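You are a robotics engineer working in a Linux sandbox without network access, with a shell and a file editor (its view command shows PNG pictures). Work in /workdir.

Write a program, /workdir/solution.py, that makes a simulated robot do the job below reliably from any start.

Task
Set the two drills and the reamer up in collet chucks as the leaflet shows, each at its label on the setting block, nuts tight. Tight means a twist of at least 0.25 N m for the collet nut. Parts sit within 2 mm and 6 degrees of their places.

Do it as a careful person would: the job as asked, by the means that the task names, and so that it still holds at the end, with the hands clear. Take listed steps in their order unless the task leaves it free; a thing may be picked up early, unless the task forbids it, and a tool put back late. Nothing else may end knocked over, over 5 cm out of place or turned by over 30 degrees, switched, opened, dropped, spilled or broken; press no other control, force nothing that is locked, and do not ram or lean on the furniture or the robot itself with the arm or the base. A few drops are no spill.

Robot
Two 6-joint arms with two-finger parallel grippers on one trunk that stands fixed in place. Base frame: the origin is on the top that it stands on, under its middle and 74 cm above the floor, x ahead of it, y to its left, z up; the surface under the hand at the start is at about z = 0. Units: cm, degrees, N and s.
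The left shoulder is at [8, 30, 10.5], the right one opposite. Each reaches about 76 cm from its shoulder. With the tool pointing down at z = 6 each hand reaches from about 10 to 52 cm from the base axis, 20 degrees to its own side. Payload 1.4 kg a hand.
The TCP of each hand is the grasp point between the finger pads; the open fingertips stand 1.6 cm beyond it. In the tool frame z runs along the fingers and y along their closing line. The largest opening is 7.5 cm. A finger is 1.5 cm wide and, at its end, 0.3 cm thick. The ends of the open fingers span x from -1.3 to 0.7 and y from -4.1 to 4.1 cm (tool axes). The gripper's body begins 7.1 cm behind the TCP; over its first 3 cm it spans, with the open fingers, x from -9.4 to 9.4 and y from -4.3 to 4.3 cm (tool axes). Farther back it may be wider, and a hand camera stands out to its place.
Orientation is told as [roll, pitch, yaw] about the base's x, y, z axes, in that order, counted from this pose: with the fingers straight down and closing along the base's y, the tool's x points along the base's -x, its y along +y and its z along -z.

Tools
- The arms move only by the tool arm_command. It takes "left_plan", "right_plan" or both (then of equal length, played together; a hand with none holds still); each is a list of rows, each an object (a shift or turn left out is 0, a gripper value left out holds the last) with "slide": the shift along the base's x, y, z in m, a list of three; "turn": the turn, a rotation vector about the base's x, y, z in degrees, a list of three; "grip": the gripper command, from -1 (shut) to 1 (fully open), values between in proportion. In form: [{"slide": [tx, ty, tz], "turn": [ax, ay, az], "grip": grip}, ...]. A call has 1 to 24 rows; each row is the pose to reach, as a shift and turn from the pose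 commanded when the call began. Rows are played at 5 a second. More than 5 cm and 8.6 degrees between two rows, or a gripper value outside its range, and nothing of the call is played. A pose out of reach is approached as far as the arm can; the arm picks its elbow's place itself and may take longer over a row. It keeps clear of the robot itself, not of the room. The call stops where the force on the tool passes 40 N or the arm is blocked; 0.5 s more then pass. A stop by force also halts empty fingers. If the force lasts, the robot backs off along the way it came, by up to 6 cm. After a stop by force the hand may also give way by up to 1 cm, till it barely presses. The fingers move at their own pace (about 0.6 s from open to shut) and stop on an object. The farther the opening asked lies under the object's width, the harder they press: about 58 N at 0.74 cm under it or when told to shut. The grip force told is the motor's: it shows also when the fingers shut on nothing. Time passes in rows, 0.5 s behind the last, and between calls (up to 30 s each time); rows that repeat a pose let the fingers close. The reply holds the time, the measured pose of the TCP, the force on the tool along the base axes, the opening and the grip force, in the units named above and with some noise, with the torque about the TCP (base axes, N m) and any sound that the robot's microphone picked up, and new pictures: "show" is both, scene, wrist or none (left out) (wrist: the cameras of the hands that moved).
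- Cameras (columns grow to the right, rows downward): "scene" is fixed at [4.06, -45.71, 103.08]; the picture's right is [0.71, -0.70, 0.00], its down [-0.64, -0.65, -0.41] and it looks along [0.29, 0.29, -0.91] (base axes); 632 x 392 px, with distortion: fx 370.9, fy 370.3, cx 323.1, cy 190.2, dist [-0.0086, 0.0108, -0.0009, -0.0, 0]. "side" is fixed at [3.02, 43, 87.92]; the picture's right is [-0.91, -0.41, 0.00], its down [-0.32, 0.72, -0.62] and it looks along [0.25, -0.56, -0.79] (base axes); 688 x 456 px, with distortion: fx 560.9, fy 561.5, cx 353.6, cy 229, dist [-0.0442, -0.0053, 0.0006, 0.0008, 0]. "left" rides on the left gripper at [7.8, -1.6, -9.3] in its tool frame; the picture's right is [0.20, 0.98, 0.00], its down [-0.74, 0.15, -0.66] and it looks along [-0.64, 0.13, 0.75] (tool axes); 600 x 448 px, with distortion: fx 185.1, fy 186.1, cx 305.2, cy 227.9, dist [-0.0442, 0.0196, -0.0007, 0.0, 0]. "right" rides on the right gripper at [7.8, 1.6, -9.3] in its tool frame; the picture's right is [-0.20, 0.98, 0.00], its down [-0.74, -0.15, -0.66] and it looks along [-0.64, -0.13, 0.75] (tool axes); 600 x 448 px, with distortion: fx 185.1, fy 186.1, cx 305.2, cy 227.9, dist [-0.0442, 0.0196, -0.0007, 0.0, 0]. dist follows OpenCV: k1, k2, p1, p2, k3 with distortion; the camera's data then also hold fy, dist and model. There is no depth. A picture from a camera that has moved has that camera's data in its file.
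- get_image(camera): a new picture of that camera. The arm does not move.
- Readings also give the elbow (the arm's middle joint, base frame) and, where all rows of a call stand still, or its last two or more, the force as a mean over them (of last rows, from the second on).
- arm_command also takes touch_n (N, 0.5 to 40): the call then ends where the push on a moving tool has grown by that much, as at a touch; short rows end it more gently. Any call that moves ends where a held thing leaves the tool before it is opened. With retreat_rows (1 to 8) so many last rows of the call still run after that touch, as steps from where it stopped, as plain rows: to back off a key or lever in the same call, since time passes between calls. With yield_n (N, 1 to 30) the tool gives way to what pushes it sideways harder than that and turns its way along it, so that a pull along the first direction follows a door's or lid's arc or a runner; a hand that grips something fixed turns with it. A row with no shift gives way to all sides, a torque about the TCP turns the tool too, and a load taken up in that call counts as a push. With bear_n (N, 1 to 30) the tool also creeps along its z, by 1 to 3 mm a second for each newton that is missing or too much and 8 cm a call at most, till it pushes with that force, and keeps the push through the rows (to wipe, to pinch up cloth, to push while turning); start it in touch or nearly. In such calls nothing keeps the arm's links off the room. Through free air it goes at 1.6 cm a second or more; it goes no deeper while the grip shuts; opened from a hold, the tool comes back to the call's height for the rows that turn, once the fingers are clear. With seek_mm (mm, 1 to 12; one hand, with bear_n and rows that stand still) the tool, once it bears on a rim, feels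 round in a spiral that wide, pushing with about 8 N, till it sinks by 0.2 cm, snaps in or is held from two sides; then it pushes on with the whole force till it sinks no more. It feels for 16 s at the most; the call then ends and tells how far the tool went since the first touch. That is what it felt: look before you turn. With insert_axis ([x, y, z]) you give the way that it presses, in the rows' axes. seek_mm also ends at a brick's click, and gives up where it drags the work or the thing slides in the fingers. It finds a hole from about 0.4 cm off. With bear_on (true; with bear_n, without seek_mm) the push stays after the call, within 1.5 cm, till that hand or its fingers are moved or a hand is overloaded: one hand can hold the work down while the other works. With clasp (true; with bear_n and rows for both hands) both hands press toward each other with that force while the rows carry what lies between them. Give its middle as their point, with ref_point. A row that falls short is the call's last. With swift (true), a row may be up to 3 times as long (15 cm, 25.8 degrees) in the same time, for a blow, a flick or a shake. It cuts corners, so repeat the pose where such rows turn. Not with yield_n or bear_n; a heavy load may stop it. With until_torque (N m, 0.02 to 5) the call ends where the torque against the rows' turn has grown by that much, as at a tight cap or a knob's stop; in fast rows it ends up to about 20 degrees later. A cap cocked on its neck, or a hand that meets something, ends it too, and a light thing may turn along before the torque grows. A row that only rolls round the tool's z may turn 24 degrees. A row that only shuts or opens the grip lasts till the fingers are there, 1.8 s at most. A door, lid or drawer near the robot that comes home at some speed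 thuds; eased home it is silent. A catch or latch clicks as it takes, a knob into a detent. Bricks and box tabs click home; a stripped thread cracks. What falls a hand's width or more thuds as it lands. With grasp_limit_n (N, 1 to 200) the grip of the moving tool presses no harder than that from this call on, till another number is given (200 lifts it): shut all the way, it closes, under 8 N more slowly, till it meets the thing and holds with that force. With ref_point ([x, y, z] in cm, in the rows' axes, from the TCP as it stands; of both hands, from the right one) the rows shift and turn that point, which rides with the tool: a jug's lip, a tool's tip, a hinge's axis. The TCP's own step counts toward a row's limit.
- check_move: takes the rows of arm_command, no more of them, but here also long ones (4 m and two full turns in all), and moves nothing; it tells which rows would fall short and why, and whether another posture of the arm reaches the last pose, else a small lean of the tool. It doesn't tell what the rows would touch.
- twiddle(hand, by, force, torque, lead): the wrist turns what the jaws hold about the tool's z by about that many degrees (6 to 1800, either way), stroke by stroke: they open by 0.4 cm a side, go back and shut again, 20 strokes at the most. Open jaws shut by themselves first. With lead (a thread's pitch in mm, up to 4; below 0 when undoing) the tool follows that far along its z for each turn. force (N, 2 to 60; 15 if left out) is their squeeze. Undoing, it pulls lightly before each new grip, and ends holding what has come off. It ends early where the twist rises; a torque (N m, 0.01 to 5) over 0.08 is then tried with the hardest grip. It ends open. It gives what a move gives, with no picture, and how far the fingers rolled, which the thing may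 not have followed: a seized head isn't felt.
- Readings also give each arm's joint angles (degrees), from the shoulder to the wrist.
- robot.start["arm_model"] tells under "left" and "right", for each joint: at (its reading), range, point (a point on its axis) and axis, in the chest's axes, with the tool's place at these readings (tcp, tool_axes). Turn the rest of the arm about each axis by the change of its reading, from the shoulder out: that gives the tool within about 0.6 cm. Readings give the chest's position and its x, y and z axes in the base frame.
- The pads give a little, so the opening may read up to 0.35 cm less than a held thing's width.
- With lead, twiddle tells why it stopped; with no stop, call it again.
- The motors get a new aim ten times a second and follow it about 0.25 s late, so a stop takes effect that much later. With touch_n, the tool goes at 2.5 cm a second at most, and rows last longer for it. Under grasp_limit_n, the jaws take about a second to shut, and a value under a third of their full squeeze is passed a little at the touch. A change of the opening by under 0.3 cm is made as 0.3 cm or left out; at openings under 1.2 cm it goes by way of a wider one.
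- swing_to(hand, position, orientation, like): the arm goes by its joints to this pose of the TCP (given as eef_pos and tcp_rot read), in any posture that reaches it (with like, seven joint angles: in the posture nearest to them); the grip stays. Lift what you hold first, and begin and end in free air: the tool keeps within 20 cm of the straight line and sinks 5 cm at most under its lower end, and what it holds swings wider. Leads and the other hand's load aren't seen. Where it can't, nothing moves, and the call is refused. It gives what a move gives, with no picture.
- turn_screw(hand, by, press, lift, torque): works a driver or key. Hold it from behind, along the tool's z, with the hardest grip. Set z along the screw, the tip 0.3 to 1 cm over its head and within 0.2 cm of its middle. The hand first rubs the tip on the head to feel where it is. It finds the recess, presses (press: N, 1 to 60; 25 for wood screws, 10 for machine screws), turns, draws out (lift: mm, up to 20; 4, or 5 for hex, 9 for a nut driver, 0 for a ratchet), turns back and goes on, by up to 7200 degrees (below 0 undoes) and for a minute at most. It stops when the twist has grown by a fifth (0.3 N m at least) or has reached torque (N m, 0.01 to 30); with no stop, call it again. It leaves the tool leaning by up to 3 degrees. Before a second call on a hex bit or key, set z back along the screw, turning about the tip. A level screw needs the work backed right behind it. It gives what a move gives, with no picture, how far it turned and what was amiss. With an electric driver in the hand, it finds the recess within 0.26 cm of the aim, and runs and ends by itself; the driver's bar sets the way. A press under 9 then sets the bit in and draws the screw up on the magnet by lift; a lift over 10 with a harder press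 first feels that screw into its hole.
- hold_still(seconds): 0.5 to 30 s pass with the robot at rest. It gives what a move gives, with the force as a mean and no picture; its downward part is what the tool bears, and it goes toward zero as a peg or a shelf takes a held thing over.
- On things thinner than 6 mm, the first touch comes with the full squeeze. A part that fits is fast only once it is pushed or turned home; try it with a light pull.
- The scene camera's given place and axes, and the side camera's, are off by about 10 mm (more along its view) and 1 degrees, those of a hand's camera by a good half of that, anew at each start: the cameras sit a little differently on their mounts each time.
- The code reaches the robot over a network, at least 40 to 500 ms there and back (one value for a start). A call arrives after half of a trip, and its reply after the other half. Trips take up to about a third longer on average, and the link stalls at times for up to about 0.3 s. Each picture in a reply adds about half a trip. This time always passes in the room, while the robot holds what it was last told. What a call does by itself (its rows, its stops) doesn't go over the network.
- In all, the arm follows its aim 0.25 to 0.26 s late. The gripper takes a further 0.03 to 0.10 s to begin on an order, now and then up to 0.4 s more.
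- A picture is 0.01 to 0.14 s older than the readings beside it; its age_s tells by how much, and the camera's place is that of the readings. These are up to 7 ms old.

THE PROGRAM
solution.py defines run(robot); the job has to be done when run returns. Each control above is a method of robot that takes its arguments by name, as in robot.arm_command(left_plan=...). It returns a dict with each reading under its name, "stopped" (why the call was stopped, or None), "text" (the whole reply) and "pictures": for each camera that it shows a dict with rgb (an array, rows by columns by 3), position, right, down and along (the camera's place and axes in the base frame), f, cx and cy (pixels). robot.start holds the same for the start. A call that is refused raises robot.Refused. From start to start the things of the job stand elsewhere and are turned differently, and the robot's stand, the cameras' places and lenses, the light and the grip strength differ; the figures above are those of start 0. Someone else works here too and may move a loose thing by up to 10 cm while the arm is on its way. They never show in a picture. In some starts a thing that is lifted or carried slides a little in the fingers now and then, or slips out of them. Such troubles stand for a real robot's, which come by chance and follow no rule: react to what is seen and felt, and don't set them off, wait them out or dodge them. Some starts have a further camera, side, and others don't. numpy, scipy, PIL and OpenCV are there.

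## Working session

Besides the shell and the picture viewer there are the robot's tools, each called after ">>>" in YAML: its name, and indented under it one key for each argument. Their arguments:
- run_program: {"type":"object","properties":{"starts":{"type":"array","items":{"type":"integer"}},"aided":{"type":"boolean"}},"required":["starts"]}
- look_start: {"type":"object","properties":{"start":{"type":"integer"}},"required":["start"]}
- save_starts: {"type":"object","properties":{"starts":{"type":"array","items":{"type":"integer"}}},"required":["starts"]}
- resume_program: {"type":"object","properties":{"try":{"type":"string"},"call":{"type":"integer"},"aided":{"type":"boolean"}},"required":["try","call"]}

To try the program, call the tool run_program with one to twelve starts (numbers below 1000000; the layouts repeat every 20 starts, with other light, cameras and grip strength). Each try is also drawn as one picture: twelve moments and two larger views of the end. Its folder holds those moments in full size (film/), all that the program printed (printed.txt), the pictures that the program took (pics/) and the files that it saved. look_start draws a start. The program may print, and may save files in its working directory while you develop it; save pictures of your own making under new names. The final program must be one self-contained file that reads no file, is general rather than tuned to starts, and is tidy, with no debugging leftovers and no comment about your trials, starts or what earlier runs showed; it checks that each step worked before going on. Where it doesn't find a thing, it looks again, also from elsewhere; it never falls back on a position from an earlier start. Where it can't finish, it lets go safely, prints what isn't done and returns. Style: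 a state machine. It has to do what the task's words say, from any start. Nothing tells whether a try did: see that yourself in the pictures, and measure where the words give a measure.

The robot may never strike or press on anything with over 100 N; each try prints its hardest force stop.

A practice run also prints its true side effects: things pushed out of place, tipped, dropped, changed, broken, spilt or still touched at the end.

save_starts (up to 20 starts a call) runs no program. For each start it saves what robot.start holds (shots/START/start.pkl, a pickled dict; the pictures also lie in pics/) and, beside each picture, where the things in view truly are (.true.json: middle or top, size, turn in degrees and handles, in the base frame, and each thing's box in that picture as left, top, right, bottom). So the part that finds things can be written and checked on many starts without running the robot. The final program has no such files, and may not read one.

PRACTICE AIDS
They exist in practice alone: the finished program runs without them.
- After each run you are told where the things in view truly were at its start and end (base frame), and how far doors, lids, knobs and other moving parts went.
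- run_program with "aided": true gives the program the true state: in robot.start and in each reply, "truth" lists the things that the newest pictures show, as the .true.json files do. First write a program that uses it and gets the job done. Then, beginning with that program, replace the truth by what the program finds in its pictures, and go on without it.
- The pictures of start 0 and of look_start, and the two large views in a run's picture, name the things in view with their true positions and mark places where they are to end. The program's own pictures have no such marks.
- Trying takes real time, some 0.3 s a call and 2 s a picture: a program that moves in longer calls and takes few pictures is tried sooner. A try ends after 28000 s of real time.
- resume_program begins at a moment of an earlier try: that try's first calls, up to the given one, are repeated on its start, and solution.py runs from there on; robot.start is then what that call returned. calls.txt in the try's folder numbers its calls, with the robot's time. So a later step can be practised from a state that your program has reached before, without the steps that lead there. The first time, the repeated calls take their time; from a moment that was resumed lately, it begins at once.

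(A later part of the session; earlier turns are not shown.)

```bash
cd /workdir; cat src/30_vision.py src/40_belief.py
```

```text
# ---------------------------------------------------------------- pictures

def grid(xs, ys, step, z=0.0):
    return np.stack(np.meshgrid(np.arange(xs[0], xs[1] + 1e-6, step), np.arange(ys[0], ys[1] + 1e-6, step), [z]), -1).reshape(-1, 3)


class View:
    """One picture with its lens; the colours are scaled by those of the bench top."""
    BENCH = vec(78, 95, 115)

    def __init__(self, camera, picture, posture):
        self.camera, self.posture, self.eye = camera, posture, camera.pose.p
        self.size = vec(*np.shape(picture['rgb'])[1::-1])
        self.focal = vec(picture['f'], picture.get('fy', picture['f']))
        self.middle = vec(picture['cx'], picture['cy'])
        self.dist = np.array(picture.get('dist', np.zeros(5)), float)
        self.image = np.asarray(picture['rgb'], np.float32)
        self.image *= (self.BENCH / self.bench_colour()).astype(np.float32)
        self.blurs = {0: self.image}

    def bench_colour(self):
        """The bluest wide patch of the bench in view; failing that, what this camera saw before."""
        points = self.camera.pose.local(grid((0, 56), (-66, 50), 1.0))
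        colours = sample(self.image, self.pixels(points[self.frames(points)])) + 1
        if len(colours) > 300:
            blueness = np.log(colours[:, 2] / colours[:, 0])
            top = np.percentile(blueness, 85)
            if self.camera.bench is None or top > np.log(self.camera.bench[2] / self.camera.bench[0]) - 0.1:
                self.camera.bench = np.median(colours[np.abs(blueness - top + 0.03) < 0.08], 0)
        return self.BENCH if self.camera.bench is None else self.camera.bench

    def tint_maps(self, shaded):
        """How well each pixel passes for each tint, from -1 to 1; where shaded, dark means darker."""
        red, green, blue = np.log((self.blurred(0.6) + 4) / (self.BENCH + 4).astype(np.float32)).transpose(2, 0, 1)
        light, warm = (red + green + blue) / 3, red - blue
        black, neutral = np.tanh((-0.9 - light) / 0.15), np.tanh((warm - 0.13) / 0.06)
        solid = np.maximum(np.tanh((np.abs(warm) - 0.15) / 0.06), black)
        dark = np.maximum(black, np.minimum(neutral, np.tanh((-0.3 * shaded - light) / (0.2 + 0.15 * shaded))))
        return np.stack([-solid, solid, solid, np.minimum(neutral, np.tanh((light - 0.05) / 0.15)), dark,
                         np.tanh((red - green - 0.3 * (green - blue) - 0.35) / 0.08), np.tanh((-warm - 0.13) / 0.06),
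                         np.tanh((green - blue - 0.47) / 0.1)])

    def blurred(self, sigma):
        if sigma not in self.blurs:
            self.blurs[sigma] = cv2.GaussianBlur(self.image, (0, 0), sigma)
        return self.blurs[sigma]

    def pixels(self, points):
        """Where points given in the camera's frame appear."""
        depth = np.maximum(points[..., 2], 0.01)
        x, y = np.clip(points[..., 0] / depth, -4, 4), np.clip(points[..., 1] / depth, -4, 4)
        k1, k2, p1, p2, k3 = self.dist
        r = x * x + y * y
        bent = np.minimum(r, 4.5)
        scale = 1 + bent * (k1 + bent * (k2 + bent * k3))
        return np.stack([x * scale + 2 * p1 * x * y + p2 * (r + 2 * x * x),
                         y * scale + p1 * (r + 2 * y * y) + 2 * p2 * x * y], -1) * self.focal + self.middle

    def values(self, image, points):
        """What an image laid over this picture holds at points of the base frame."""
        return sample(image, self.pixels(self.camera.pose.local(points)))

    def frames(self, points, border=4):
        """Which points given in the camera's frame fall inside the picture."""
        uv = self.pixels(points)
        ahead = (points[..., 2] > 2) & (np.abs(points[..., :2]).max(-1) < 2 * points[..., 2])
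        return ahead & (uv > border).all(-1) & (uv < self.size - 1 - border).all(-1)

    def ends(self):
        """Where the lines of sight through every fourth pixel meet the bench."""
        pose = self.camera.pose
        rays = self.rays(grid((1.5, self.size[0]), (1.5, self.size[1]), 4)[:, :2]) @ pose.R.T
        return pose.p + rays * (pose.p[2] / np.maximum(-rays[:, 2], 0.1))[:, None]

    def spread(self, values, grow):
        """A picture of values that are given for every fourth pixel, with the high ones grown."""
        small = values.astype(np.float32).reshape(int((self.size[1] + 2.5) / 4), -1)
        return cv2.dilate(cv2.resize(small, tuple(self.size.astype(int))), np.ones((grow, grow)))

    def rays(self, uv):
        matrix = np.array([[self.focal[0], 0, self.middle[0]], [0, self.focal[1], self.middle[1]], [0, 0, 1]])
        flat = cv2.undistortPointsIter(np.asarray(uv, float).reshape(-1, 1, 2), matrix, self.dist,
                                       None, None, (3, 30, 1e-5))[:, 0]
        return np.c_[flat, np.ones(len(flat))]


def sample(image, uv):
    """The image's values at any array of pixel places."""
    flat = np.asarray(uv, np.float32).reshape(-1, 2)
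    grid = np.resize(flat, (len(flat) // 1024 + 1, 1024, 2))
    values = cv2.remap(image, grid, None, cv2.INTER_LINEAR, borderMode=cv2.BORDER_REPLICATE)
    return values.reshape(-1, *image.shape[2:])[:len(flat)].reshape(uv.shape[:-1] + image.shape[2:])


def contrast(step, change):
    """How well colour steps across edges agree with the expected change."""
    signed = np.maximum(np.einsum('...c,...c', step, change), 0)
    return np.where(change.any(-1), signed, np.sqrt(np.einsum('...c,...c', step, step)))


@dataclass
class Fit:
    """A shape laid over a picture."""
    pose: Pose                 # of the shape, in the camera's frame
    offset: np.ndarray         # from the expected pose, in units of its uncertainty
    information: np.ndarray    # what the edges tell about that offset
    support: float             # the share of its outline that lies on edges
    length: float              # of the outline in view, in pixels


def merit(fit):
    return fit.support - 0.004 * fit.offset @ fit.offset if fit else 0.0


class Aligner:
    """Fits a shape's outline to a picture, starting from an uncertain pose."""
    SWELL = 0.35

    def __init__(self, view, shape, pose, spread, hidden):
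        self.view, self.shape, self.pose, self.spread, self.hidden = view, shape, pose, spread, hidden

    def placed(self, offset):
        return self.pose.nudged(self.spread @ offset)

    def seen_edges(self, pose):
        edges = self.shape.outline(pose.local(np.zeros(3)))
        edges = edges[self.view.frames(pose @ edges[:, :3])]
        return edges[~self.hidden(pose, edges[:, :3])] if len(edges) else edges

    def project(self, pose, edges):
        """Pixels, outward normals, pixels per cm along the edge, and pixel motion per offset."""
        steps = np.concatenate([np.zeros((1, len(edges), 3)), edges[None, :, 3:6],
                                np.broadcast_to(np.eye(3)[:, None], (3, len(edges), 3))])
        uv = self.view.pixels(pose @ (edges[:, :3] + 0.01 * steps))
        along, slide = (uv[1] - uv[0]) * 100, (uv[2:] - uv[0]).transpose(1, 2, 0) * 100
        scale = np.linalg.norm(along, axis=1) + 1e-9
        normals = np.c_[-along[:, 1], along[:, 0]] / scale[:, None]
        motion = np.concatenate([slide, np.cross(edges[:, None, :3], slide)], 2) @ self.spread
        return uv[0], normals, scale, motion

    def search(self, edges, doubt, keep):
        """The most promising offsets, by sampling from coarse to fine."""
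        edges = edges[::len(edges) // 130 + 1]
        uv, normals, _, motion = self.project(self.pose, edges)
        across = np.einsum('nk,nkj->nj', normals, motion)
        rng = np.random.default_rng(0)
        offsets = rng.standard_normal((int(np.clip(30 * doubt ** 2, 200, 2500)), 6)) * 1.3
        offsets[0] = 0
        for blur in [b for b in (3, 2) if doubt > 2 * b] + [1.2, 1.2]:
            places = uv + np.einsum('nkj,sj->snk', motion, offsets)
            image = self.view.blurred(blur)
            step = contrast(sample(image, places + normals * blur) - sample(image, places - normals * blur),
                            edges[:, 6:])
            score = (step / (step + 10)).mean(1) - 0.003 * (offsets ** 2).sum(1)
            best = []
            for i in np.argsort(-score)[:300]:
                if all(np.abs(across @ (offsets[i] - other)).mean() > 0.6 * blur for other in best):
                    best.append(offsets[i])
                    if len(best) == 10:
                        break
            local = np.linalg.cholesky(np.linalg.inv(np.eye(6) + across.T @ across / len(uv) / (0.5 * blur) ** 2))
            offsets = np.vstack([best, np.repeat(best, 50, 0) + rng.standard_normal((50 * len(best), 6)) @ local.T])
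        return best[:keep]

    def nearest_edges(self, uv, normals, change, sigma):
        """For each point the distance to the likeliest edge along its normal, and that edge's weight."""
        reach = int(max(5 * sigma, 5)) + 2
        steps = np.arange(-reach, reach + 1) * 0.5
        places = uv[:, None] + steps[:, None] * normals[:, None]
        along = (normals[:, ::-1] * (1, -1))[:, None]
        profile = sample(self.view.image, np.stack([places - along, places, places + along])).mean(0)
        slope = contrast(profile[:, 2:] - profile[:, :-2], change[:, None])
        before, peak, after, steps = slope[:, :-2], slope[:, 1:-1], slope[:, 2:], steps[2:-2]
        score = ((peak >= before) & (peak > after)) * peak / (peak + 12) * np.exp(-0.5 * (steps / sigma) ** 2)
        at = np.arange(len(uv)), score.argmax(1)
        before, peak, after = before[at], peak[at], after[at]
        distance = steps[at[1]] + np.clip(0.25 * (before - after) / np.minimum(before - 2 * peak + after, -1e-6), -1, 1)
        return distance, (score[at] > 0) * peak ** 2 / (peak ** 2 + 40)

    def refine(self, offset, sigmas):
        """Pull the outline onto the edges. It may also swell as a whole, since blur shifts them."""
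        edges = self.seen_edges(self.placed(offset))
        if len(edges) < 8:
            return None
        state = np.r_[offset, 0]
        for sigma in sigmas:
            pose = self.placed(state[:6])
            uv, normals, _, motion = self.project(pose, edges)
            pixels_per_cm = np.median(self.view.focal[0] / (pose @ edges[:, :3])[:, 2])
            sigma = np.hypot(sigma, 0.05 * pixels_per_cm)
            distance, weight = self.nearest_edges(uv + normals * state[6] * self.SWELL, normals, edges[:, 6:], sigma)
            gaps = np.linalg.norm(np.diff(uv, axis=0), axis=1)
            span = np.minimum(np.minimum(np.r_[gaps, 6], np.r_[6, gaps]), 6) + 0.01
            weight = weight / (1 + (distance / (0.7 * sigma)) ** 2) ** 2
            trust = weight * span / max(12, span.sum() / 40) / 0.25 ** 2
            across = np.c_[np.einsum('nk,nkj->nj', normals, motion), np.full(len(uv), self.SWELL)]
            told = across.T @ (across * trust[:, None])
            state = state + np.linalg.solve(told + np.eye(7), across.T @ (trust * distance) - state)
        information = told[:6, :6] - np.outer(told[6, :6], told[6, :6]) / (told[6, 6] + 1)
        return Fit(self.placed(state[:6]), state[:6], information, (weight @ span) / span.sum(), span.sum())

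    def run(self, tries=3):
        edges = self.seen_edges(self.pose)
        if len(edges) < 8:
            return None
        _, normals, _, motion = self.project(self.pose, edges)
        doubt = np.sqrt((np.einsum('nk,nkj->nj', normals, motion) ** 2).sum(1).mean())
        starts = self.search(edges, doubt, tries) if doubt > 1.0 else [np.zeros(6)]
        fits = [self.refine(start, (2, 1.5, 1.2, 1, 1)) for start in starts]
        return max(filter(None, fits), key=merit, default=None)


# ---------------------------------------------------------------- what is believed about the cell

def spread_of(shift, turn):
    """Standard deviations of a pose: cm and degrees, one number or three each."""
    return np.r_[np.broadcast_to(shift, 3), np.broadcast_to(turn, 3) * DEG]


def doubt(shape, R, shift, turn, spin=0.0, pivot=None):
    """The spread of a shape's pose: along and about its carrier's axes, and about its own axis."""
    turns = np.c_[R.T * turn, Z * spin] * DEG
    turns[2] *= not shape.round
    return np.block([[R.T * shift, skew(shape.centre if pivot is None else pivot) @ turns], [np.zeros((3, 3)), turns]])


class Filter:
    """One Kalman filter over the errors of the arms, the cameras and every thing's pose."""

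    def __init__(self):
        self.covariance = np.zeros((0, 0))
        self.members = []

    def enrol(self, member, deviations):
        start = len(self.covariance)
        member.slot = slice(start, start + len(deviations))
        self.covariance = np.pad(self.covariance, (0, len(deviations)))
        self.members.append(member)
        self.reset(member.slot, deviations)

    def reset(self, slot, deviations, kept=0.0):
        self.covariance[slot] *= kept
        self.covariance[:, slot] *= kept
        self.loosen(slot, np.asarray(deviations) * np.sqrt(1 - kept * kept))

    def loosen(self, slot, deviations):
        deviations = np.diag(deviations) if np.ndim(deviations) == 1 else deviations
        self.covariance[slot, slot] += deviations @ deviations.T

    @contextmanager
    def supposing(self):
        """Whatever is taken in meanwhile is forgotten afterwards."""
        covariance, states = self.covariance.copy(), [dict(vars(member)) for member in self.members]
        yield
        self.covariance = covariance
        for member, state in zip(self.members, states):
            vars(member).update(state)

    def blank(self):
        return np.zeros((6, len(self.covariance)))

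    def spread(self, jacobian):
        return np.linalg.cholesky(jacobian @ self.covariance @ jacobian.T + np.diag([1e-6] * 3 + [1e-8] * 3))

    def absorb(self, jacobian, spread, fit):
        gain = np.linalg.solve(spread, jacobian @ self.covariance).T
        self.covariance -= gain @ (np.eye(6) - np.linalg.inv(np.eye(6) + fit.information)) @ gain.T
        self.correct(gain @ fit.offset)

    def observe(self, row, surprise, deviation):
        """Take in one measured number, which depends on the errors as the row tells."""
        gain = self.covariance @ row / (row @ self.covariance @ row + deviation ** 2)
        self.covariance -= np.outer(gain, row @ self.covariance)
        self.correct(gain * surprise)

    def correct(self, correction):
        for member in self.members:
            member.correct(correction[member.slot])


class Thing:
    """A rigid thing, placed in the base frame or carried by an arm."""

    def __init__(self, kalman, name, shape, placement, deviations, carrier=None):
        self.kalman, self.name, self.shape = kalman, name, shape
        self.placement, self.carrier = placement, carrier
        kalman.enrol(self, deviations)

    @property
    def pose(self):
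        return self.carrier.pose @ self.placement if self.carrier else self.placement

    @property
    def centre(self):
        return self.pose @ self.shape.centre

    def put(self, placement, deviations, carrier=None):
        self.placement, self.carrier = placement, carrier
        self.kalman.reset(self.slot, deviations)

    def change(self, step):
        """Move the belief by a pose given in its own axes; the doubt keeps its directions."""
        matrix, covariance = step.inverse.twists(), self.kalman.covariance
        covariance[self.slot] = matrix @ covariance[self.slot]
        covariance[:, self.slot] = covariance[:, self.slot] @ matrix.T
        self.placement = self.placement @ step

    def correct(self, twist):
        self.placement = self.placement.nudged(twist)

    def jacobian(self):
        matrix = self.carrier.jacobian() if self.carrier else self.kalman.blank()
        matrix[:, self.slot] = self.pose.twists()
        return matrix


class Camera(Thing):
    def __init__(self, kalman, name, placement, deviations, carrier=None):
        super().__init__(kalman, name, None, placement, deviations, carrier)
        self.bench = None


class Linkage:
    """Where a hand truly is, given its joint readings: a shifted foot, offsets, sag and play."""
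    SAG = vec(0, 0.3, 0, -0.35, -0.3, -0.08)
    SAG_FREE = vec(0, 0, 100, 70, 90, 0)
    PLAY = vec(0.13, 0.1, 0.1, 0.14, 0.14, 0.16)

    def __init__(self, kalman, side):
        self.kalman, self.side = kalman, side
        self.errors = np.r_[np.zeros(12), self.SAG, np.zeros(6)]
        self.q = self.pose = None
        kalman.enrol(self, np.r_[spread_of((0.7, 0.5, 0.25), (0.4, 0.7, 0.3)),
                                 0.7, 0.7, 0.7, 1.6, 1.6, 1.6, np.full(6, 0.15), self.PLAY])

    def solve(self, q):
        e = self.errors
        tool, places, axes = chain(self.side, q + e[6:12] + e[12:18] * (q - self.SAG_FREE) * DEG + e[18:])
        base = Pose(foot(self.side) + e[:3], rotation(e[3:6])) @ Pose(-foot(self.side))
        return base @ tool, base @ places, axes @ base.R.T

    def move_to(self, q, play=None):
        if self.q is not None and np.abs(q - self.q).max() > 0.05:
            kept = 0.8 * np.exp(-np.abs(q - self.q).max() / 20)
            self.kalman.reset(slice(self.slot.stop - 6, self.slot.stop), self.PLAY, kept)
            play = self.errors[18:] * kept if play is None else play
        if play is not None:
            self.errors = np.r_[self.errors[:18], play]
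        self.q = q
        self.correct(0)

    def correct(self, step):
        self.errors = self.errors + step
        self.pose, self.places, self.axes = self.solve(self.q)

    def jacobian(self):
        joints = np.vstack([np.cross(self.places, self.axes).T, self.axes.T]) * DEG
        matrix = self.kalman.blank()
        matrix[:, self.slot] = np.hstack([Pose(foot(self.side)).twists(), joints,
                                          joints * (self.q - self.SAG_FREE) * DEG, joints])
        return matrix

    def joints_for(self, tool):
        """The joint readings at which the hand truly has this pose, or None."""
        e = self.errors
        base = Pose(foot(self.side) + e[:3], rotation(e[3:6])) @ Pose(-foot(self.side))
        q = joints_for(self.side, base.inverse @ tool)
        if q is None:
            return None
        return q - e[6:12] - e[12:18] * (q - e[6:12] - self.SAG_FREE) * DEG - e[18:]
```

```bash
cd /workdir; cat src/45_search.py src/50_cell.py
```

```text
# ---------------------------------------------------------------- searching pictures for things

@dataclass
class Rest:
    """A way of lying on the bench, and a spot on the thing that gives it away."""
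    pose: Pose
    yaws: range
    anchor: np.ndarray
    tint: int
    spot: float
    most: int
    handicap: float = 0.0    # where many other things look alike


ON_SIDE = about(X, 90)
RESTS = {BLOCK: [Rest(Pose(), range(0, 360, 4), vec(-3.02, -3.94, BLOCK_TOP), BLUE, 0.35, 30)],
         CHUCK_STAND: [Rest(Pose(), range(0, 180, 9), vec(0, 0, 4.6), LIGHT, 2.8, 500)],
         TOOL_STAND: [Rest(Pose(), range(0, 360, 12), vec(0, 0, 2.5), LIGHT, 4.0, 400)],
         LEAFLET: [Rest(Pose(), range(-150, -20, 6), vec(0, -8.2, 3), LIGHT, 1.0, 900)],
         NUT: [Rest(Pose(), range(1), vec(0, 0, 2.4), DARK, 1.4, 1000),
               Rest(Pose(2.03 * Z, ON_SIDE), range(0, 360, 30), vec(0, 0, 1.2), DARK, 0.9, 300),
               Rest(Pose(NUT_HEIGHT * Z, about(X, 180)), range(1), vec(0, 0, 0), DARK, 1.7, 300)],
         CHUCK: [Rest(Pose(0.3 * Z), range(0, 180, 60), vec(0, 0, 5), DARK, 1.9, 500),
                 Rest(Pose(2.3 * Z, ON_SIDE), range(0, 360, 24), vec(0, 0, 4.8), DARK, 1.0, 400),
                 Rest(Pose(0.85 * Z, about(X, 70)), range(0, 360, 24), vec(0, 0, 4.8), DARK, 1.0, 150),
                 Rest(Pose(9 * Z, about(X, 180)), range(0, 180, 60), vec(0, 0, 4), DARK, 1.7, 200)]}
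RESTS.update({collet: [Rest(Pose(0.1 * Z), range(1), vec(0, 0, 3.5), colour, 0.8, 200),
                       Rest(Pose(0.87 * Z, about(X, 81.5)), range(0, 360, 20), vec(0, 0, 3.0), colour, 0.4, 60),
                       Rest(Pose(3.5 * Z, about(X, 180)), range(1), vec(0, 0, 0), LIGHT, 0.7, 100, 0.2)]
              for collet, colour in zip(COLLETS, COLOURS)})
RESTS.update({tool: [Rest(Pose(radius * Z, ON_SIDE), range(0, 180, 6), vec(0, 0, 5), tint, 0.15, 400),
                     Rest(Pose(), range(1), vec(0, 0, 5), tint, 0.15, 400)]
              for tool, radius, tint in zip(TOOLS, TOOL_RADII, (YELLOW, DARK, SOLID))})
BOXES = (BLOCK, CHUCK_STAND, TOOL_STAND)


def nearest_rest(shape, R):
    return min(RESTS[shape], key=lambda rest: abs(rest.pose.axis[2] - R[2, 2]))


class Sight:
    """A picture prepared for searching: known things and the arms tell nothing, plain boxes are background."""

    def __init__(self, cell, view, but=()):
        self.view, self.pose = view, view.camera.pose
        eye, ends = self.pose.p, view.ends()
        things = [thing for thing in cell.things if thing not in but]
        boxes = [thing for thing in things if thing.shape in BOXES]
        shares, masked = np.ones(len(ends)), cell.hidden(view.camera, ends, [*but, *boxes])
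        for thing in things:
            for solid in thing.shape.solids if thing in boxes else ():
                shares = np.minimum(shares, solid.entry(thing.pose.local(eye), thing.pose.local(ends), 0))
            for solid in thing.shape.marks:
                masked |= solid.hides(thing.pose.local(eye), thing.pose.local(ends), 0.1)
        on_box = view.spread(shares < 1, 3)
        maps = view.tint_maps(on_box)
        told = np.repeat(1 - view.spread(masked, 5)[None], len(maps), 0)
        told[:, [0, -1]] = told[:, :, [0, -1]] = 0
        maps[CLEAR] += on_box * (-maps[DARK] - maps[CLEAR])
        told[[SOLID, SHINY, LIGHT]] *= 1 - on_box
        heights = view.spread((1 - shares) * eye[2], 3)
        told[CLEAR] *= cv2.morphologyEx(heights, cv2.MORPH_GRADIENT, np.ones((3, 3))) < 0.02
        heights = np.broadcast_to(np.minimum(heights / 10, 1), told.shape)
        self.atlas = (np.stack([maps * told, told, heights], -1) * 127 + 127.5).astype(np.uint8)
        self.atlas = self.atlas.reshape(-1, *self.atlas.shape[2:])

    def shows(self, points):
        return self.view.frames(self.pose.local(points), -40)

    def pixels(self, places, offsets):
        points = self.pose.local(places).astype(np.float32)[:, None] + (offsets @ self.pose.R).astype(np.float32)
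        return np.clip(self.view.pixels(points), 0, self.view.size - 1)

    def read(self, places, offsets, tints):
        """Agreement with the tints, and how much is told, at the offsets from each place."""
        uv = self.pixels(places, offsets)
        uv[..., 1] += tints * self.view.size[1]
        values = sample(self.atlas, uv) / np.float32(127) - 1
        sharpness = np.minimum(self.view.focal[0] / np.linalg.norm(places - self.pose.p, axis=1) / 5, 1) ** 2
        in_front = np.maximum(places[:, 2:] + offsets[:, 2], 0) > values[..., 2] * 10 - 0.7
        return values[..., :2] * (sharpness[:, None] * in_front)[..., None]


def likeness(sights, shape, R, places):
    """From -1 to 1: how well the colours of a shape, turned by R, fit the pictures at each of the places."""
    tints = shape.skin[:, 6]
    shine = np.where(tints == SHINY, np.clip(2 * shape.skin[:, 3:6] @ R[2], 0, 1), 1)
    groups = np.c_[tints != CLEAR, tints == CLEAR, tints == nearest_rest(shape, R).tint] * shine[:, None]
    sums = np.zeros((len(places), 2, 3))
    for sight in sights:
        near = sight.shows(places + R @ shape.centre)
        if near.any():
            ways = (sight.pose.p - places[near]) @ R - shape.centre
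            weight = shape.shown[(ways @ SIGHT_LINES.T).argmax(1)]
            values = sight.read(places[near], shape.skin[:, :3] @ R.T, tints) * weight[..., None]
            sums[near] += values.transpose(0, 2, 1) @ groups / (weight @ groups + 0.1)[:, None]
    body, around, telltale = (sums[:, 0] / (sums[:, 1] + 0.25)).T
    return body - 0.4 * np.maximum(body - around, 0) - 0.6 * np.maximum(body - telltale, 0)


def crispness(sight, shape, R, places):
    """How well the outline of a shape, turned by R, lies on a picture's edges at each of some places close together."""
    middle = places.mean(0)[None]
    eye = (sight.pose.p - middle[0]) @ R
    edges = shape.outline(eye)
    edges = edges[~np.any([solid.hides(eye, edges[:, :3], -0.07) for solid in shape.solids], 0)]
    offsets = edges[:, :3] @ R.T
    along = (sight.pixels(middle, offsets + 0.1 * edges[:, 3:6] @ R.T) - sight.pixels(middle, offsets))[0]
    normals = along[:, ::-1] * (-1.8, 1.8) / (np.linalg.norm(along, axis=1, keepdims=True) + 1e-6)
    uv, image = sight.pixels(places, offsets), sight.view.blurred(1.2)
    step = contrast(sample(image, uv + normals) - sample(image, uv - normals), edges[:, 6:])
    told = sight.read(places, offsets, np.full(len(edges), CLEAR))[..., 1]
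    return ((step / (step + 10) - 0.3) * told).sum(1) / (len(edges) + 1)


def agreement(sights, shape, R, places):
    edges = np.mean([crispness(sight, shape, R, places) for sight in sights], 0)
    return 2 * edges + likeness(sights, shape, R, places) / 2


def fluting(cell, view, tool):
    """Evidence that a tool's flutes are at the end where they are believed to be: the shank looks as the middle."""
    pose, camera = tool.pose, view.camera
    across = unit(cross(Z, pose.local(camera.pose.p))) * tool.shape.corners[:, 0].max()
    along, aside = np.meshgrid(np.linspace(0, TOOL_LENGTH, 106), np.linspace(-0.75, 0.75, 7))
    points = pose @ (np.outer(along, Z) + np.outer(aside, across))
    seen = (view.frames(camera.pose.local(points)) & ~cell.hidden(camera, points, [tool])).reshape(7, -1).all(0)
    ends = np.flatnonzero((seen & seen[::-1])[10:31]) + 10
    if len(ends) < 8 or not seen[47:59].all():
        return 0.0
    strip = np.log(view.values(view.image, points).sum(-1) + 30).reshape(7, -1)
    grooves = np.diff(cv2.GaussianBlur(strip, (9, 1), 2), 2, axis=0)
    twists = strip - cv2.GaussianBlur(strip, (21, 1), 5)
    return sum(weight * np.log((np.abs(odd[:, -1 - ends]).mean() + 0.004) / (np.abs(odd[:, ends]).mean() + 0.004))
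               for weight, odd in ((1, grooves - grooves[:, 47:59].mean(1, keepdims=True)), (0.5, twists)))


def knurling(cell, view, nut):
    """Evidence that a nut's mouth is at the end where it is believed to be: the knurl lies at that end."""
    pose, camera = nut.pose, view.camera
    facing = bearing(pose.local(camera.pose.p))
    points = pose @ np.vstack([ring(2.03, z, 60, span=(facing - 50, facing + 50))[:, :3]
                               for z in (0.35, 0.55, 0.75, 1.75, 1.95, 2.15)])
    seen = (view.frames(camera.pose.local(points)) & ~cell.hidden(camera, points, [nut])).reshape(6, -1).all(0)
    if seen.sum() < 30 or not 35 < angle(pose.axis, camera.pose.p - nut.centre) < 145:
        return 0.0
    bands = np.log(view.values(view.image, points).sum(-1) + 30).reshape(2, 3, -1).mean(1)
    low, high = np.abs(bands - cv2.GaussianBlur(bands, (15, 1), 3))[:, seen].mean(1) + 0.004
    return np.log(low / high)


def patches(sights, places, radius, tint):
    """From -1 to 1: how well a level ring at each of the places shows one tint."""
    sums = np.zeros((len(places), 2))
    for sight in sights:
        near = sight.shows(places)
        if near.any():
            sums[near] += sight.read(places[near], ring(radius, 0, 8)[:, :3], np.full(8, tint)).mean(1)
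    return (sums[:, 0] - 0.1) / (sums[:, 1] + 0.1)


def polish(sights, shape, pose, turn):
    """Climb to the best place and heading nearby."""
    for scale in (0.6, 0.3, 0.15):
        shifts, best = grid((-1, 1), (-1, 1), 1) * scale, (-2, pose)
        for degrees in (0, -turn * scale, turn * scale) if turn else (0,):
            turned = pose.turned(about(Z, degrees), pose @ shape.centre)
            scores = likeness(sights, shape, turned.R, turned.p + shifts)
            if scores.max() > best[0]:
                best = scores.max(), turned.shifted(shifts[scores.argmax()])
        score, pose = best
    return score, pose


def search(sights, shape, places, count=1):
    """The likeliest poses of a shape resting at any of the places on the bench, with their scores."""
    found = []
    for rest in RESTS[shape]:
        anchors = places + Z * (rest.pose @ rest.anchor)[2]
        scores = patches(sights, anchors, rest.spot, rest.tint)
        anchors, scores = anchors[scores > -0.8], scores[scores > -0.8]
        if not len(anchors):
            continue
        if shape.reach < 8:
            scores -= np.maximum(patches(sights, anchors, 4.5, rest.tint) + 0.3, 0)
        anchors = anchors[np.argsort(-scores)[:rest.most]]
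        turns = [about(Z, yaw) @ rest.pose.R for yaw in rest.yaws]
        scores = np.array([likeness(sights, shape, R, anchors - R @ rest.anchor) for R in turns])
        best, scores = scores.argmax(0), scores.max(0)
        for _ in range(2 * count + 2):
            i = scores.argmax()
            if scores[i] < 0.05:
                break
            pose = Pose(anchors[i] - turns[best[i]] @ rest.anchor, turns[best[i]])
            score, pose = polish(sights, shape, pose, rest.yaws.step if len(turns) > 1 else 0)
            found.append((score - rest.handicap, pose))
            scores[np.linalg.norm(anchors - anchors[i], axis=1) < 0.3 * shape.reach + 0.8] = -1
    chosen = []
    for score, pose in sorted(found, key=lambda item: -item[0]):
        if all(norm((pose @ shape.centre - other @ shape.centre)[:2]) > 3.9 for _, other in chosen):
            chosen.append((score, pose))
    return chosen[:count]


# ---------------------------------------------------------------- the robot in its cell

class Setback(Exception):
    """A step did not go as it should."""


def camera_pose(picture):
    axes = np.array([picture['right'], picture['down'], picture['along']], float).T
    left, _, right = np.linalg.svd(axes)
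    return Pose(picture['position'], left @ right)


def link_balls(tool, places):
    """Centres of balls that cover an arm's links, from the shoulder to the gripper's body."""
    stops = [*places[1:], tool @ vec(-4.4, 0, -11)]
    return np.vstack([np.linspace(a, b, n, endpoint=False) for a, b, n in zip(stops, stops[1:], (7, 7, 3, 2, 2))])


def near_rays(eye, points, centres, radius):
    """Which lines of sight pass within a radius of any of the centres."""
    sights, centres = points - eye, np.atleast_2d(centres) - eye
    lengths = (sights ** 2).sum(1)[:, None]
    dots = sights @ centres.T
    share = np.clip(dots / lengths, 0, 1)
    return ((centres ** 2).sum(1) - 2 * share * dots + share ** 2 * lengths < radius ** 2).any(1)


class Arm:
    """One arm: its readings, where its hand truly is, and its commands in true poses."""
    LINK_RADIUS = 4.6

    def __init__(self, cell, name):
        self.cell, self.name, self.side = cell, name, SIDES[name]
        self.linkage = Linkage(cell.kalman, self.side)
        self.hand = Thing(cell.kalman, 'hand', HandShape(self.side), Pose(), np.zeros(6), self.linkage)
        self.read(cell.robot.start)
        mount = self.reading.inverse @ camera_pose(cell.robot.start['pictures'][name])
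        self.camera = Camera(cell.kalman, name, mount, spread_of((0.45, 0.45, 0.6), 0.45), self.linkage)
        self.aim, self.held = self.reading, None

    @property
    def pose(self):
        return self.linkage.pose

    @property
    def other(self):
        return self.cell.left if self is self.cell.right else self.cell.right

    @property
    def width(self):
        return self.hand.shape.width

    @property
    def balls(self):
        return link_balls(self.pose, self.linkage.places)

    def hides(self, eye, points, own=False):
        """Which points the arm hides from another camera, or its hand from its own."""
        hidden = np.zeros(len(points), bool) if own else near_rays(eye, points, [*self.balls, self.camera.pose.p], 5.6)
        near = near_rays(eye, points, self.pose @ vec(-4, 0, -8), 15)
        if near.any():
            hidden[near] |= self.hand.shape.hides(self.pose.local(eye), self.pose.local(points[near]), 0.12 if own else 1)
        return hidden

    def read(self, reply):
        roll, pitch, yaw = reply[self.name + '_tcp_rot']
        self.reading = Pose(reply[self.name + '_eef_pos'], about(Z, yaw) @ about(Y, pitch) @ about(X, roll) @ DOWN)
        self.hand.shape.width = reply[self.name + '_width']
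        self.force = np.array(reply.get(self.name + '_mean force', reply[self.name + '_contact_force']), float)
        self.torque = np.array(reply[self.name + '_wrist_torque'], float)
        q = joints_for(self.side, self.reading)
        self.linkage.move_to(np.delete(reply[self.name + '_joint angles'], 2) if q is None else q)

    def play(self, postures, opening=None, gain=1.0, show='none', **options):
        """Run through joint postures, one a row, making up for this share of the arm's present lag."""
        aims = [chain(self.side, q)[0] for q in postures]
        while aims:
            base, rows = self.aim.toward(self.reading, gain), []
            count = int(max(np.divide(base.gap(aims[0]), (4.5, 8)))) + 1
            aims = [base.toward(aims[0], (i + 1) / count) for i in range(count)] + aims[1:]
            while aims and len(rows) < 24:
                self.aim = aims.pop(0)
                rows.append({'slide': ((self.aim.p - base.p) / 100).tolist(),
                             'turn': (rotation_vector(self.aim.R @ base.R.T) / DEG).tolist()})
                if opening is not None:
                    rows[-1]['grip'] = float(np.clip(opening / 3.75 - 1, -1, 1))
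            reply = self.cell.take(self.cell.robot.arm_command(
                **{self.name + '_plan': rows}, show='none' if aims else show, **options))
            if reply['stopped']:
                self.aim, aims = self.reading, []
        if self.held and not self.held.hold.fits(self.width):
            raise Setback(f'the {self.held.name} has slipped out of the fingers')
        return reply

    def postures(self, poses):
        postures = [self.linkage.joints_for(pose) for pose in poses]
        if min(map(slack, postures)) < min(slack(self.linkage.q), 0) - 1:
            raise Setback(f'the {self.name} arm cannot reach along its way')
        return postures

    def glide(self, goal, step=2.5, rests=2, **options):
        """Go straight to a pose."""
        distance, degrees = self.pose.gap(goal)
        count = int(max(distance / step, degrees / 6)) + 1
        poses = [self.pose.toward(goal, (i + 1) / count) for i in range(count)]
        return self.play(self.postures(poses + [goal] * rests), **options)

    def grip(self, opening, **options):
        return self.play([self.linkage.q] * 3, opening, **options)


class Cell:
    """The robot, the things around it, and all that is known about where they are."""

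    def __init__(self, robot):
        self.robot, self.kalman, self.things = robot, Filter(), []
        self.arms = [Arm(self, name) for name in SIDES]
        self.left, self.right = self.arms
        self.cameras = {arm.name: arm.camera for arm in self.arms}
        for name, picture in robot.start['pictures'].items():
            if name not in self.cameras:
                self.cameras[name] = Camera(self.kalman, name, camera_pose(picture), spread_of((0.9, 0.9, 1.3), 0.7))
        self.add('stand', ROBOT_STAND, Pose(), np.zeros(6))
        self.views = {}
        self.take(robot.start)

    def take(self, reply):
        for arm in self.arms:
            if arm.name + '_eef_pos' in reply:
                arm.read(reply)
        self.views = {name: View(self.cameras[name], picture, self.posture)
                      for name, picture in (reply.get('pictures') or {}).items()}
        return reply

    def picture(self, name):
        if name not in self.views:
            self.take(self.robot.get_image(camera=name))
        return self.views[name]

    @property
    def posture(self):
        return [(arm.linkage.q, arm.linkage.errors[18:].copy(), arm.width) for arm in self.arms]

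    def recall(self, views):
        """Go through earlier pictures, each with the arms as they stood for it."""
        now = self.posture
        for view in [*views, None]:
            for arm, (q, play, width) in zip(self.arms, view.posture if view else now):
                arm.linkage.move_to(q, play)
                arm.hand.shape.width = width
            if view:
                yield view

    def add(self, name, shape, pose, deviations):
        self.things.append(Thing(self.kalman, name, shape, pose, deviations))
        return self.things[-1]

    def hidden(self, camera, points, but=()):
        """Which points of the base frame the camera cannot see for hands, arms and things."""
        eye = camera.pose.p
        behind_arms = [arm.hides(eye, points, camera is arm.camera) for arm in self.arms if arm.hand not in but]
        return np.any([*behind_arms, self.behind_things(eye, points, but)], 0)

    def behind_things(self, eye, points, but=()):
        hidden = np.zeros(len(points), bool)
        for thing in self.things:
            if thing not in but:
                pose = thing.pose
                near = near_rays(eye, points, pose @ thing.shape.centre, thing.shape.reach)
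                for solid in thing.shape.solids if near.any() else ():
                    hidden[near] |= solid.hides(pose.local(eye), pose.local(points[near]), -0.03)
        return hidden

    def align(self, view, thing):
        """Lay a thing's outline over a picture. Gives the fit and the means to accept it."""
        camera = view.camera
        jacobian = np.linalg.solve(thing.pose.twists(), thing.jacobian() - camera.jacobian())
        spread = self.kalman.spread(jacobian)

        # To its own hand's camera the foot of a held tool looks like the rim of the hole under it.
        footless = thing.shape in TOOLS and any(arm.held is thing and arm.camera is camera for arm in self.arms)

        def hidden(pose, points):
            covered = self.hidden(camera, camera.pose @ pose @ points, [thing]) | footless * (points[:, 2] < 0.6)
            for solid in thing.shape.solids:
                covered |= solid.hides(pose.local(np.zeros(3)), points, -0.07)
            return covered

        fit = Aligner(view, thing.shape, camera.pose.inverse @ thing.pose, spread, hidden).run()
        return fit, lambda: self.kalman.absorb(jacobian, spread, fit)

    def measure(self, view, thing, least=0.5):
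        """Improve the belief by a thing's look in a picture; None if it is not seen there."""
        fit, accept = self.align(view, thing)
        if fit is None or fit.support < least or fit.length < 25:
            return None
        accept()
        return fit

    def track(self, view, thing, leeway, least, steps=(Pose(),)):
        """Measure a thing that may have made one of the steps and moved by about the leeway."""
        def allow(step):
            self.kalman.loosen(thing.slot, leeway)
            thing.change(step)

        def rating(step):
            with self.kalman.supposing():
                allow(step)
                return merit(self.align(view, thing)[0]) - step.gap(Pose())[1] / 2000

        ratings = [rating(step) for step in steps]
        if max(ratings) > max(merit(self.align(view, thing)[0]) + 0.08, least):
            allow(steps[np.argmax(ratings)])
        return self.measure(view, thing, least)
```

```bash
cd /workdir; cat src/60_paths.py src/70_chart.py
```

```text
# ---------------------------------------------------------------- moving without touching

LEAFLET_MARGIN = 1.0


def facing_out(side, heading, radius, height, tilt=0.0, roll=0.0):
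    """A tool pose at a bearing and distance from an arm's foot, leaning outward by so much."""
    R = about(Z, heading)
    return Pose(foot(side) + R @ vec(radius, 0, height), R @ about(Y, -tilt) @ about(Z, roll) @ DOWN)


def parking(arm):
    return facing_out(arm.side, arm.side * 70, 19, 19, 8)


def backed(tool, distance):
    return tool.shifted(-tool.axis * distance)


class Room:
    """What one arm has to keep clear of, as a cloud of points. Working alone, it has the other arm parked."""

    def __init__(self, arm, but=(), alone=False):
        self.arm, self.load, other = arm, arm.held, arm.other
        tool, places, _ = other.linkage.solve(joints_for(other.side, parking(other)) if alone else other.linkage.q)
        things = [thing for thing in arm.cell.things if thing not in but and thing is not arm.held]
        clouds = [link_balls(tool, places), tool @ HandShape.BALLS, *(thing.pose @ thing.shape.cloud for thing in things)]
        radii = [Arm.LINK_RADIUS + 2] * 2 + [LEAFLET_MARGIN * (thing.shape is LEAFLET) for thing in things]
        self.points, self.radii = np.vstack(clouds), np.repeat(radii, [len(cloud) for cloud in clouds])
        self.tree = cKDTree(self.points)

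    def hand_gap(self, tool, width):
        """Least distance from the gripper to anything; the fingertips may come closer to the bench."""
        shape = self.arm.hand.shape
        near = self.tree.query_ball_point(tool @ vec(-1, 0, -8), 17)
        gaps = shape.gaps(tool.local(self.points[near]), width) - self.radii[near]
        tips, rest = (tool.p[2] + (corners @ tool.R[2]).min() for corners in shape.extremes(width))
        return min(gaps.min(initial=5), 3 * tips, rest)

    def load_gap(self, shape, pose):
        near = self.tree.query_ball_point(pose @ shape.centre, shape.reach + 4)
        points = pose.local(self.points[near])
        gaps = np.min([solid.distance(points) for solid in shape.solids], 0) - self.radii[near]
        return min(gaps.min(initial=5), (shape.corners @ pose.R[2]).min() + pose.p[2])

    def link_gap(self, tool, places):
        balls = link_balls(tool, places)[5:]
        distance, nearest = self.tree.query(balls)
        return min((distance - self.radii[nearest]).min(), balls[:, 2].min()) - Arm.LINK_RADIUS + 1

    def own_gaps(self, q, width):
        """How far the gripper is from its own arm's foot, and from its upper arm."""
        tool, places, _ = chain(self.arm.side, q)
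        tips, rest = (tool @ corners for corners in self.arm.hand.shape.extremes(width))
        column = places[0], places[0] + 8 * Z
        return min(off_line(tips, *column) - 5.2, off_line(rest, *column) - 6.2), off_line(rest, *places[1:3]) - 3.3

    def gap(self, q, width):
        tool, places, _ = self.arm.linkage.solve(q)
        load = self.load_gap(self.load.shape, tool @ self.load.placement) if self.load else 5
        return min(self.hand_gap(tool, width), self.link_gap(tool, places), *self.own_gaps(q, width), load)

    def sweep(self, a, b):
        """Postures from one to another, a row apart."""
        poses = [chain(self.arm.side, a + (b - a) * share)[0] for share in np.linspace(0, 1, 7)]
        gaps = np.array([p.gap(q) for p, q in zip(poses, poses[1:])]).max(0) * 6
        count = int(max(gaps[0] / 3.6, gaps[1] / 7.0, np.abs(b - a).max() / 9)) + 1
        return [a + (b - a) * (i + 1) / count for i in range(count)]

    def route(self, goal, width, growth, floor):
        """Postures that lead to a goal, with room and height that grow so fast away from both ends; or None."""
        start, rng = self.arm.linkage.q, np.random.default_rng(1)
        ends = [(chain(self.arm.side, q)[0], self.gap(q, width)) for q in (start, goal)]
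        known, limit = {}, min(slack(start), 0) - 1

        def roomy(q):
            tool = chain(self.arm.side, q)[0]
            grown = [growth * max(tool.gap(end) @ vec(1, 0.15) - 3, 0) - 0.25 for end, _ in ends]
            need = min(2.2, *(gap + more for (_, gap), more in zip(ends, grown)))
            height = min(floor, *(end.p[2] + 2 * more for (end, _), more in zip(ends, grown)))
            return slack(q) > limit and tool.p[2] >= height and self.gap(q, width) >= need

        def free(a, b):
            key = (*a, *b)
            if key not in known:
                rows = np.array([a, *self.sweep(a, b)])
                known[key] = all(map(roomy, rows[1:])) and all(map(roomy, (rows[1:] + rows[:-1]) / 2))
            return known[key]

        def raised(q):
            tool = chain(self.arm.side, q)[0]
            backed = [joints_for(self.arm.side, tool.shifted(way * 4)) for way in (Z, -tool.axis)]
            return [q] + [np.clip(q + vec(0, -lift, 0, 0, 0, 0), JOINT_MIN + 3, None) for lift in (7, 15, 28)] + \
                [each for each in backed if slack(each) > 0] + [vec(q[0], -25, 100, 70, 90, q[5])]

        ways = [[start, a, b, goal] for a in raised(start) for b in raised(goal)]
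        ways.sort(key=lambda way: sum(np.linalg.norm((a - b) * (1, 1.5, 1, 0.5, 0.4, 0.3)) for a, b in zip(way, way[1:])))
        for _ in range(60):
            a, b = (raised(q)[rng.integers(4)] + rng.normal(0, 1, 6) * (10, 8, 10, 10, 15, 25) for q in (start, goal))
            ways.append([start, a, vec(a[0], -25, 100, 70, 90, a[5]), vec(b[0], -25, 100, 70, 90, b[5]), b, goal])
        for way in ways:
            legs = [(a, b) for a, b in zip(way, way[1:]) if np.abs(a - b).max() > 1e-6]
            if all(slack(q) > limit for q in way) and all(free(a, b) for a, b in legs):
                return [q for a, b in legs for q in self.sweep(a, b)] or [goal]
        return None


def travel(arm, goal, opening=None, **options):
    """Take the hand through free air to a pose."""
    q = arm.linkage.joints_for(goal)
    demands = ((0.2, 0), (0.05, 0)) if arm.held else ((0.2, 13.5), (0.2, 0), (0.05, 0))
    routes = (Room(arm).route(q, max(arm.width, opening or 0), *demand) for demand in demands if slack(q) > -1)
    rows = next(filter(None, routes), None)
    if rows is None:
        raise Setback(f'no free way for the {arm.name} arm')
    before = [arm.linkage.q, *rows][-2]
    reply = arm.play([*rows[:-1], before + (q - before) * 0.7, q, q], opening, **options)
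    if reply['stopped'] or arm.pose.gap(goal)[0] > 3:
        raise Setback(f'the {arm.name} arm was held up on its way')


def retreat(arm, way, least, most, **options):
    """Move the hand straight, as far as the arm can: by the least distance, and on until it has room."""
    room, goal = Room(arm, alone=True), arm.pose

    def gap(tool):
        return room.load_gap(arm.held.shape, tool @ arm.held.placement) if arm.held else room.hand_gap(tool, 7.5)

    for distance in np.arange(0.5, most + 0.1, 0.5):
        further = arm.pose.shifted(way * distance)
        if slack(arm.linkage.joints_for(further)) < 1 or distance > least and gap(goal) > 1.2:
            break
        goal = further
    arm.glide(goal, 1.5, **options)


def withdraw(arm, least, **options):
    retreat(arm, -arm.pose.axis, least, 8, **options)


def park(arm):
    if arm.pose.gap(parking(arm))[0] > 3:
        travel(arm, parking(arm), 7.5)


# ---------------------------------------------------------------- keeping track of things

class Part(Thing):
    """A chuck, collet, tool or nut."""

    def __init__(self, kalman, kind):
        super().__init__(kalman, kind.name, kind.shape, Pose(), np.zeros(6))
        self.kind = kind
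        self.hold = None       # how the fingers have it
        self.station = None    # the label at which it has been set in
        self.turned = 0.0      # how far a nut has been screwed on
        self.tight = False
        self.right_way = 0.0   # the evidence that it is believed the right way round

    @property
    def spins(self):
        """The turns about its axis that a picture from afar does not tell apart."""
        return [Pose(R=about(Z, spin)) for spin in ((0, 26, -26, 52, -52, 78, -78) if self.shape is CHUCK else (0,))]


@dataclass
class Seat:
    """Where a part is to be set down: in the block, in a chuck, or for a while on the bench."""
    placement: Pose
    entry: float = 0.5
    spins: tuple = tuple(range(0, 360, 15))
    carrier: Thing = None
    station: int = None
    settled: Pose = None    # on the bench: how the part ends when it is let go

    def pose(self, spin=0, lift=0.0):
        pose = self.carrier.pose @ self.placement if self.carrier else self.placement
        return Pose(pose.p + Z * lift, pose.R @ about(Z, spin))

    @property
    def place(self):
        return self.pose().p

    def misfit(self, part):
        """How far a part is beside the seat, how far above it, and how much it leans."""
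        seat, pose = self.pose(), part.pose
        return apart(pose.p, seat.p), (pose.p - seat.p)[2], angle(pose.axis, seat.axis)

    def holds(self, part):
        aside, above, lean = self.misfit(part)
        return aside < 0.7 and abs(above) < (1.2 if part.shape in TOOLS else 0.4) and lean < 7


class Chart:
    """The block, the stands and the parts, as far as they have been found."""

    def __init__(self, cell):
        self.cell = cell
        self.fixed, self.overviews = {}, []
        self.parts = [Part(cell.kalman, kind) for step in STEPS for kind in step]

    @property
    def block(self):
        return self.fixed.get(BLOCK)

    @property
    def stands(self):
        return [self.fixed[shape] for shape in (TOOL_STAND, CHUCK_STAND) if shape in self.fixed]

    @property
    def loose(self):
        return [part for part in self.parts if part.station is None and part in self.cell.things]

    @property
    def missing(self):
        return [part for part in self.parts if part not in self.cell.things]

    @property
    def slack_nuts(self):
        return [part for part in self.parts if part.kind is NUT_KIND and part.station is not None and not part.tight]

    def stack(self, station):
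        """The parts set in at a label, from the chuck upward."""
        return [part for part in self.parts if part.station == station and station is not None]

    def seats(self, kind):
        """The empty seats that are ready for a part of this kind."""
        seats = []
        for station in range(3):
            stack = self.stack(station)
            if self.block and len(stack) < len(STEPS) and STEPS[len(stack)][station] is kind:
                socket = Pose(((station - 1) * SOCKET_PITCH, 0, BLOCK_TOP - SHANK))
                seats.append(Seat(Pose(Z * kind.seat), kind.entry, carrier=stack[0], station=station) if stack else
                             Seat(socket, kind.entry, (0, 180), self.block, station))
        return sorted(seats, key=lambda seat: seat.place[1])

    def perches(self, kind):
        """Where a chuck can wait in an empty socket, turned so that its flange rests on the rails."""
        rise, spins = BLOCK.RAIL_TOP - BLOCK_TOP, tuple(spin for spin in Seat.spins if spin % 180)
        return [Seat(seat.placement.shifted(Z * rise), seat.entry - rise, spins, self.block)
                for seat in self.seats(kind) if kind is CHUCK_KIND]

    def berths(self, kind):
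        """Every place where a part of this kind may stand in something."""
        return self.holes(kind.shape) + self.seats(kind) + self.perches(kind)

    def vacant(self, seats, but=None):
        return [seat for seat in seats
                if all(apart(part.pose.p, seat.place) > 2 for part in self.loose if part is not but)]

    def holes(self, shape):
        """Where a part of this shape may stand in a stand."""
        stand = self.fixed.get(CHUCK_STAND if shape is CHUCK else TOOL_STAND)
        holes = CHUCK_HOLES if shape is CHUCK else TOOL_HOLES if shape in TOOLS else COLLET_HOLES
        return [Seat(Pose(hole), carrier=stand) for hole in holes] if stand and shape is not NUT else []

    def ground(self, points):
        """The height of whatever stands on the bench at these points."""
        heights = np.zeros(len(points))
        for thing in self.cell.things:
            for solid in thing.shape.solids if thing.shape not in (LEAFLET, WALL) else ():
                heights = np.maximum(heights, Solid(thing.pose @ solid.corners).tops(points * (1, 1, 0)))
        return heights

    def at_rest(self, shape, pose):
        """Whether a shape lies or stands level, on the bench or on something flat."""
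        lowest, ground = (pose @ shape.corners)[:, 2].min(), self.ground((pose @ shape.centre)[None])[0]
        return min(lowest, abs(lowest - ground)) < 0.3 and abs(pose.axis[2] - nearest_rest(shape, pose.R).pose.axis[2]) < 0.03

    def handy(self, places, radius):
        """Which places lie within a radius of the block and on this side of the wall."""
        walls = [thing.pose.local(places)[..., 1] < -1 for thing in self.cell.things if thing.shape is WALL]
        return np.all([apart(places, self.block.centre) < radius, *walls], 0)

    def admit(self, part, pose):
        """Enter a part at a found pose; an upright one stands in a hole or on the bench."""
        shape, upright = part.shape, pose.axis[2] > 0.99
        self.cell.things = [thing for thing in self.cell.things if thing is not part]
        lean = vec(1, 1, 0) * (2 if shape is CHUCK or shape in TOOLS else 0.2)
        berth = min((berth for berth in self.berths(part.kind) if apart(berth.place, pose.p) < 1.6),
                    key=lambda berth: norm(berth.place - pose.p), default=None)
        if upright and berth:
            R = berth.carrier.pose.R.T @ pose.R
            part.put(Pose(berth.placement.p, R), doubt(shape, R, (0.12, 0.12, 0.03), lean, 12, Z), berth.carrier)
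        elif upright and pose.p[2] < 0.5:
            part.put(Pose(pose.p * (1, 1, 0), pose.R), doubt(shape, pose.R, (0.5, 0.5, 0.03), lean, 12))
        else:
            rise, tilt = (0.15 if shape is CHUCK else 0.06, 2) if self.at_rest(shape, pose) else (0.4, 8)
            part.put(pose, doubt(shape, pose.R, (0.5, 0.5, rise), (tilt, tilt, 8), 12))
        self.cell.things.append(part)

    def settle(self, part, seat):
        """Enter a part as standing in a seat; a perched chuck keeps its spin."""
        placement = seat.placement
        if seat.station is None:
            R = seat.carrier.pose.R.T @ part.pose.R
            placement = Pose(placement.p, turning(R[:, 2], Z) @ R)
        part.put(placement, doubt(part.shape, placement.R, (0.08, 0.08, 0.03), 0.5, 2), seat.carrier)
        part.station = seat.station

    def seated(self, part):
        """Whether a part is found standing in one of its seats, as which it is then entered."""
        for seat in self.seats(part.kind) + self.perches(part.kind):
            if seat.holds(part):
                self.settle(part, seat)
                return True
        return False

    def forget(self, thing):
        if thing in self.cell.things:
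            self.cell.things.remove(thing)
        if thing in self.parts:
            thing.put(thing.pose, np.zeros(6))
            thing.station, thing.turned, thing.tight, thing.right_way = None, 0.0, False, 0.0
        else:
            del self.fixed[thing.shape]

    def bearings(self, view):
        """Correct the camera's place by the fingers and by the large things in its picture."""
        for arm in self.cell.arms:
            if view.camera is arm.camera:
                self.cell.measure(view, arm.hand, 0.55)
        if self.block:
            slant = angle(view.eye - self.block.centre, Z)
            self.cell.measure(view, self.block, np.interp(slant, (58, 66), (0.55, 0.44)))
        for stand in sorted(self.stands, key=lambda stand: norm(stand.centre - view.eye)):
            self.cell.measure(view, stand, 0.55)
        view.posture = self.cell.posture
        return view

    def look(self, arm):
        return self.bearings(self.cell.picture(arm.name))

    def resemblance(self, view, part):
        """How well the colours in a picture agree with a part's believed place; a tool may mirror any colour."""
        score = likeness([Sight(self.cell, view, [part])], part.shape, part.pose.R, part.pose.p[None])[0]
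        return max(score, 0) if part.shape in TOOLS else score

    def read_ends(self, view, part):
        """Turn the belief about a nut or a lying tool round if the pictures so far show it the other way."""
        if part.shape is NUT or part.shape in TOOLS and part.pose.axis[2] < 0.95:
            part.right_way += (knurling if part.shape is NUT else fluting)(self.cell, view, part)
            if part.right_way < -0.2:
                self.admit(part, part.pose @ Pose(2 * part.shape.centre, about(X, 180)))
                part.right_way *= -1

    def recognise(self, view, part, lenience):
        """Whether a close picture shows a loose part at about its place, which it then corrects."""
        leeway = doubt(part.shape, part.pose.R, (0.8, 0.8, 0.05), (2, 2, 6), 8)
        fit = self.cell.track(view, part, leeway, 0.3 - lenience / 3, part.spins)
        if not fit or fit.support + self.resemblance(view, part) < part.kind.least + 0.1 - lenience:
            return False
        self.read_ends(view, part)
        return True
```

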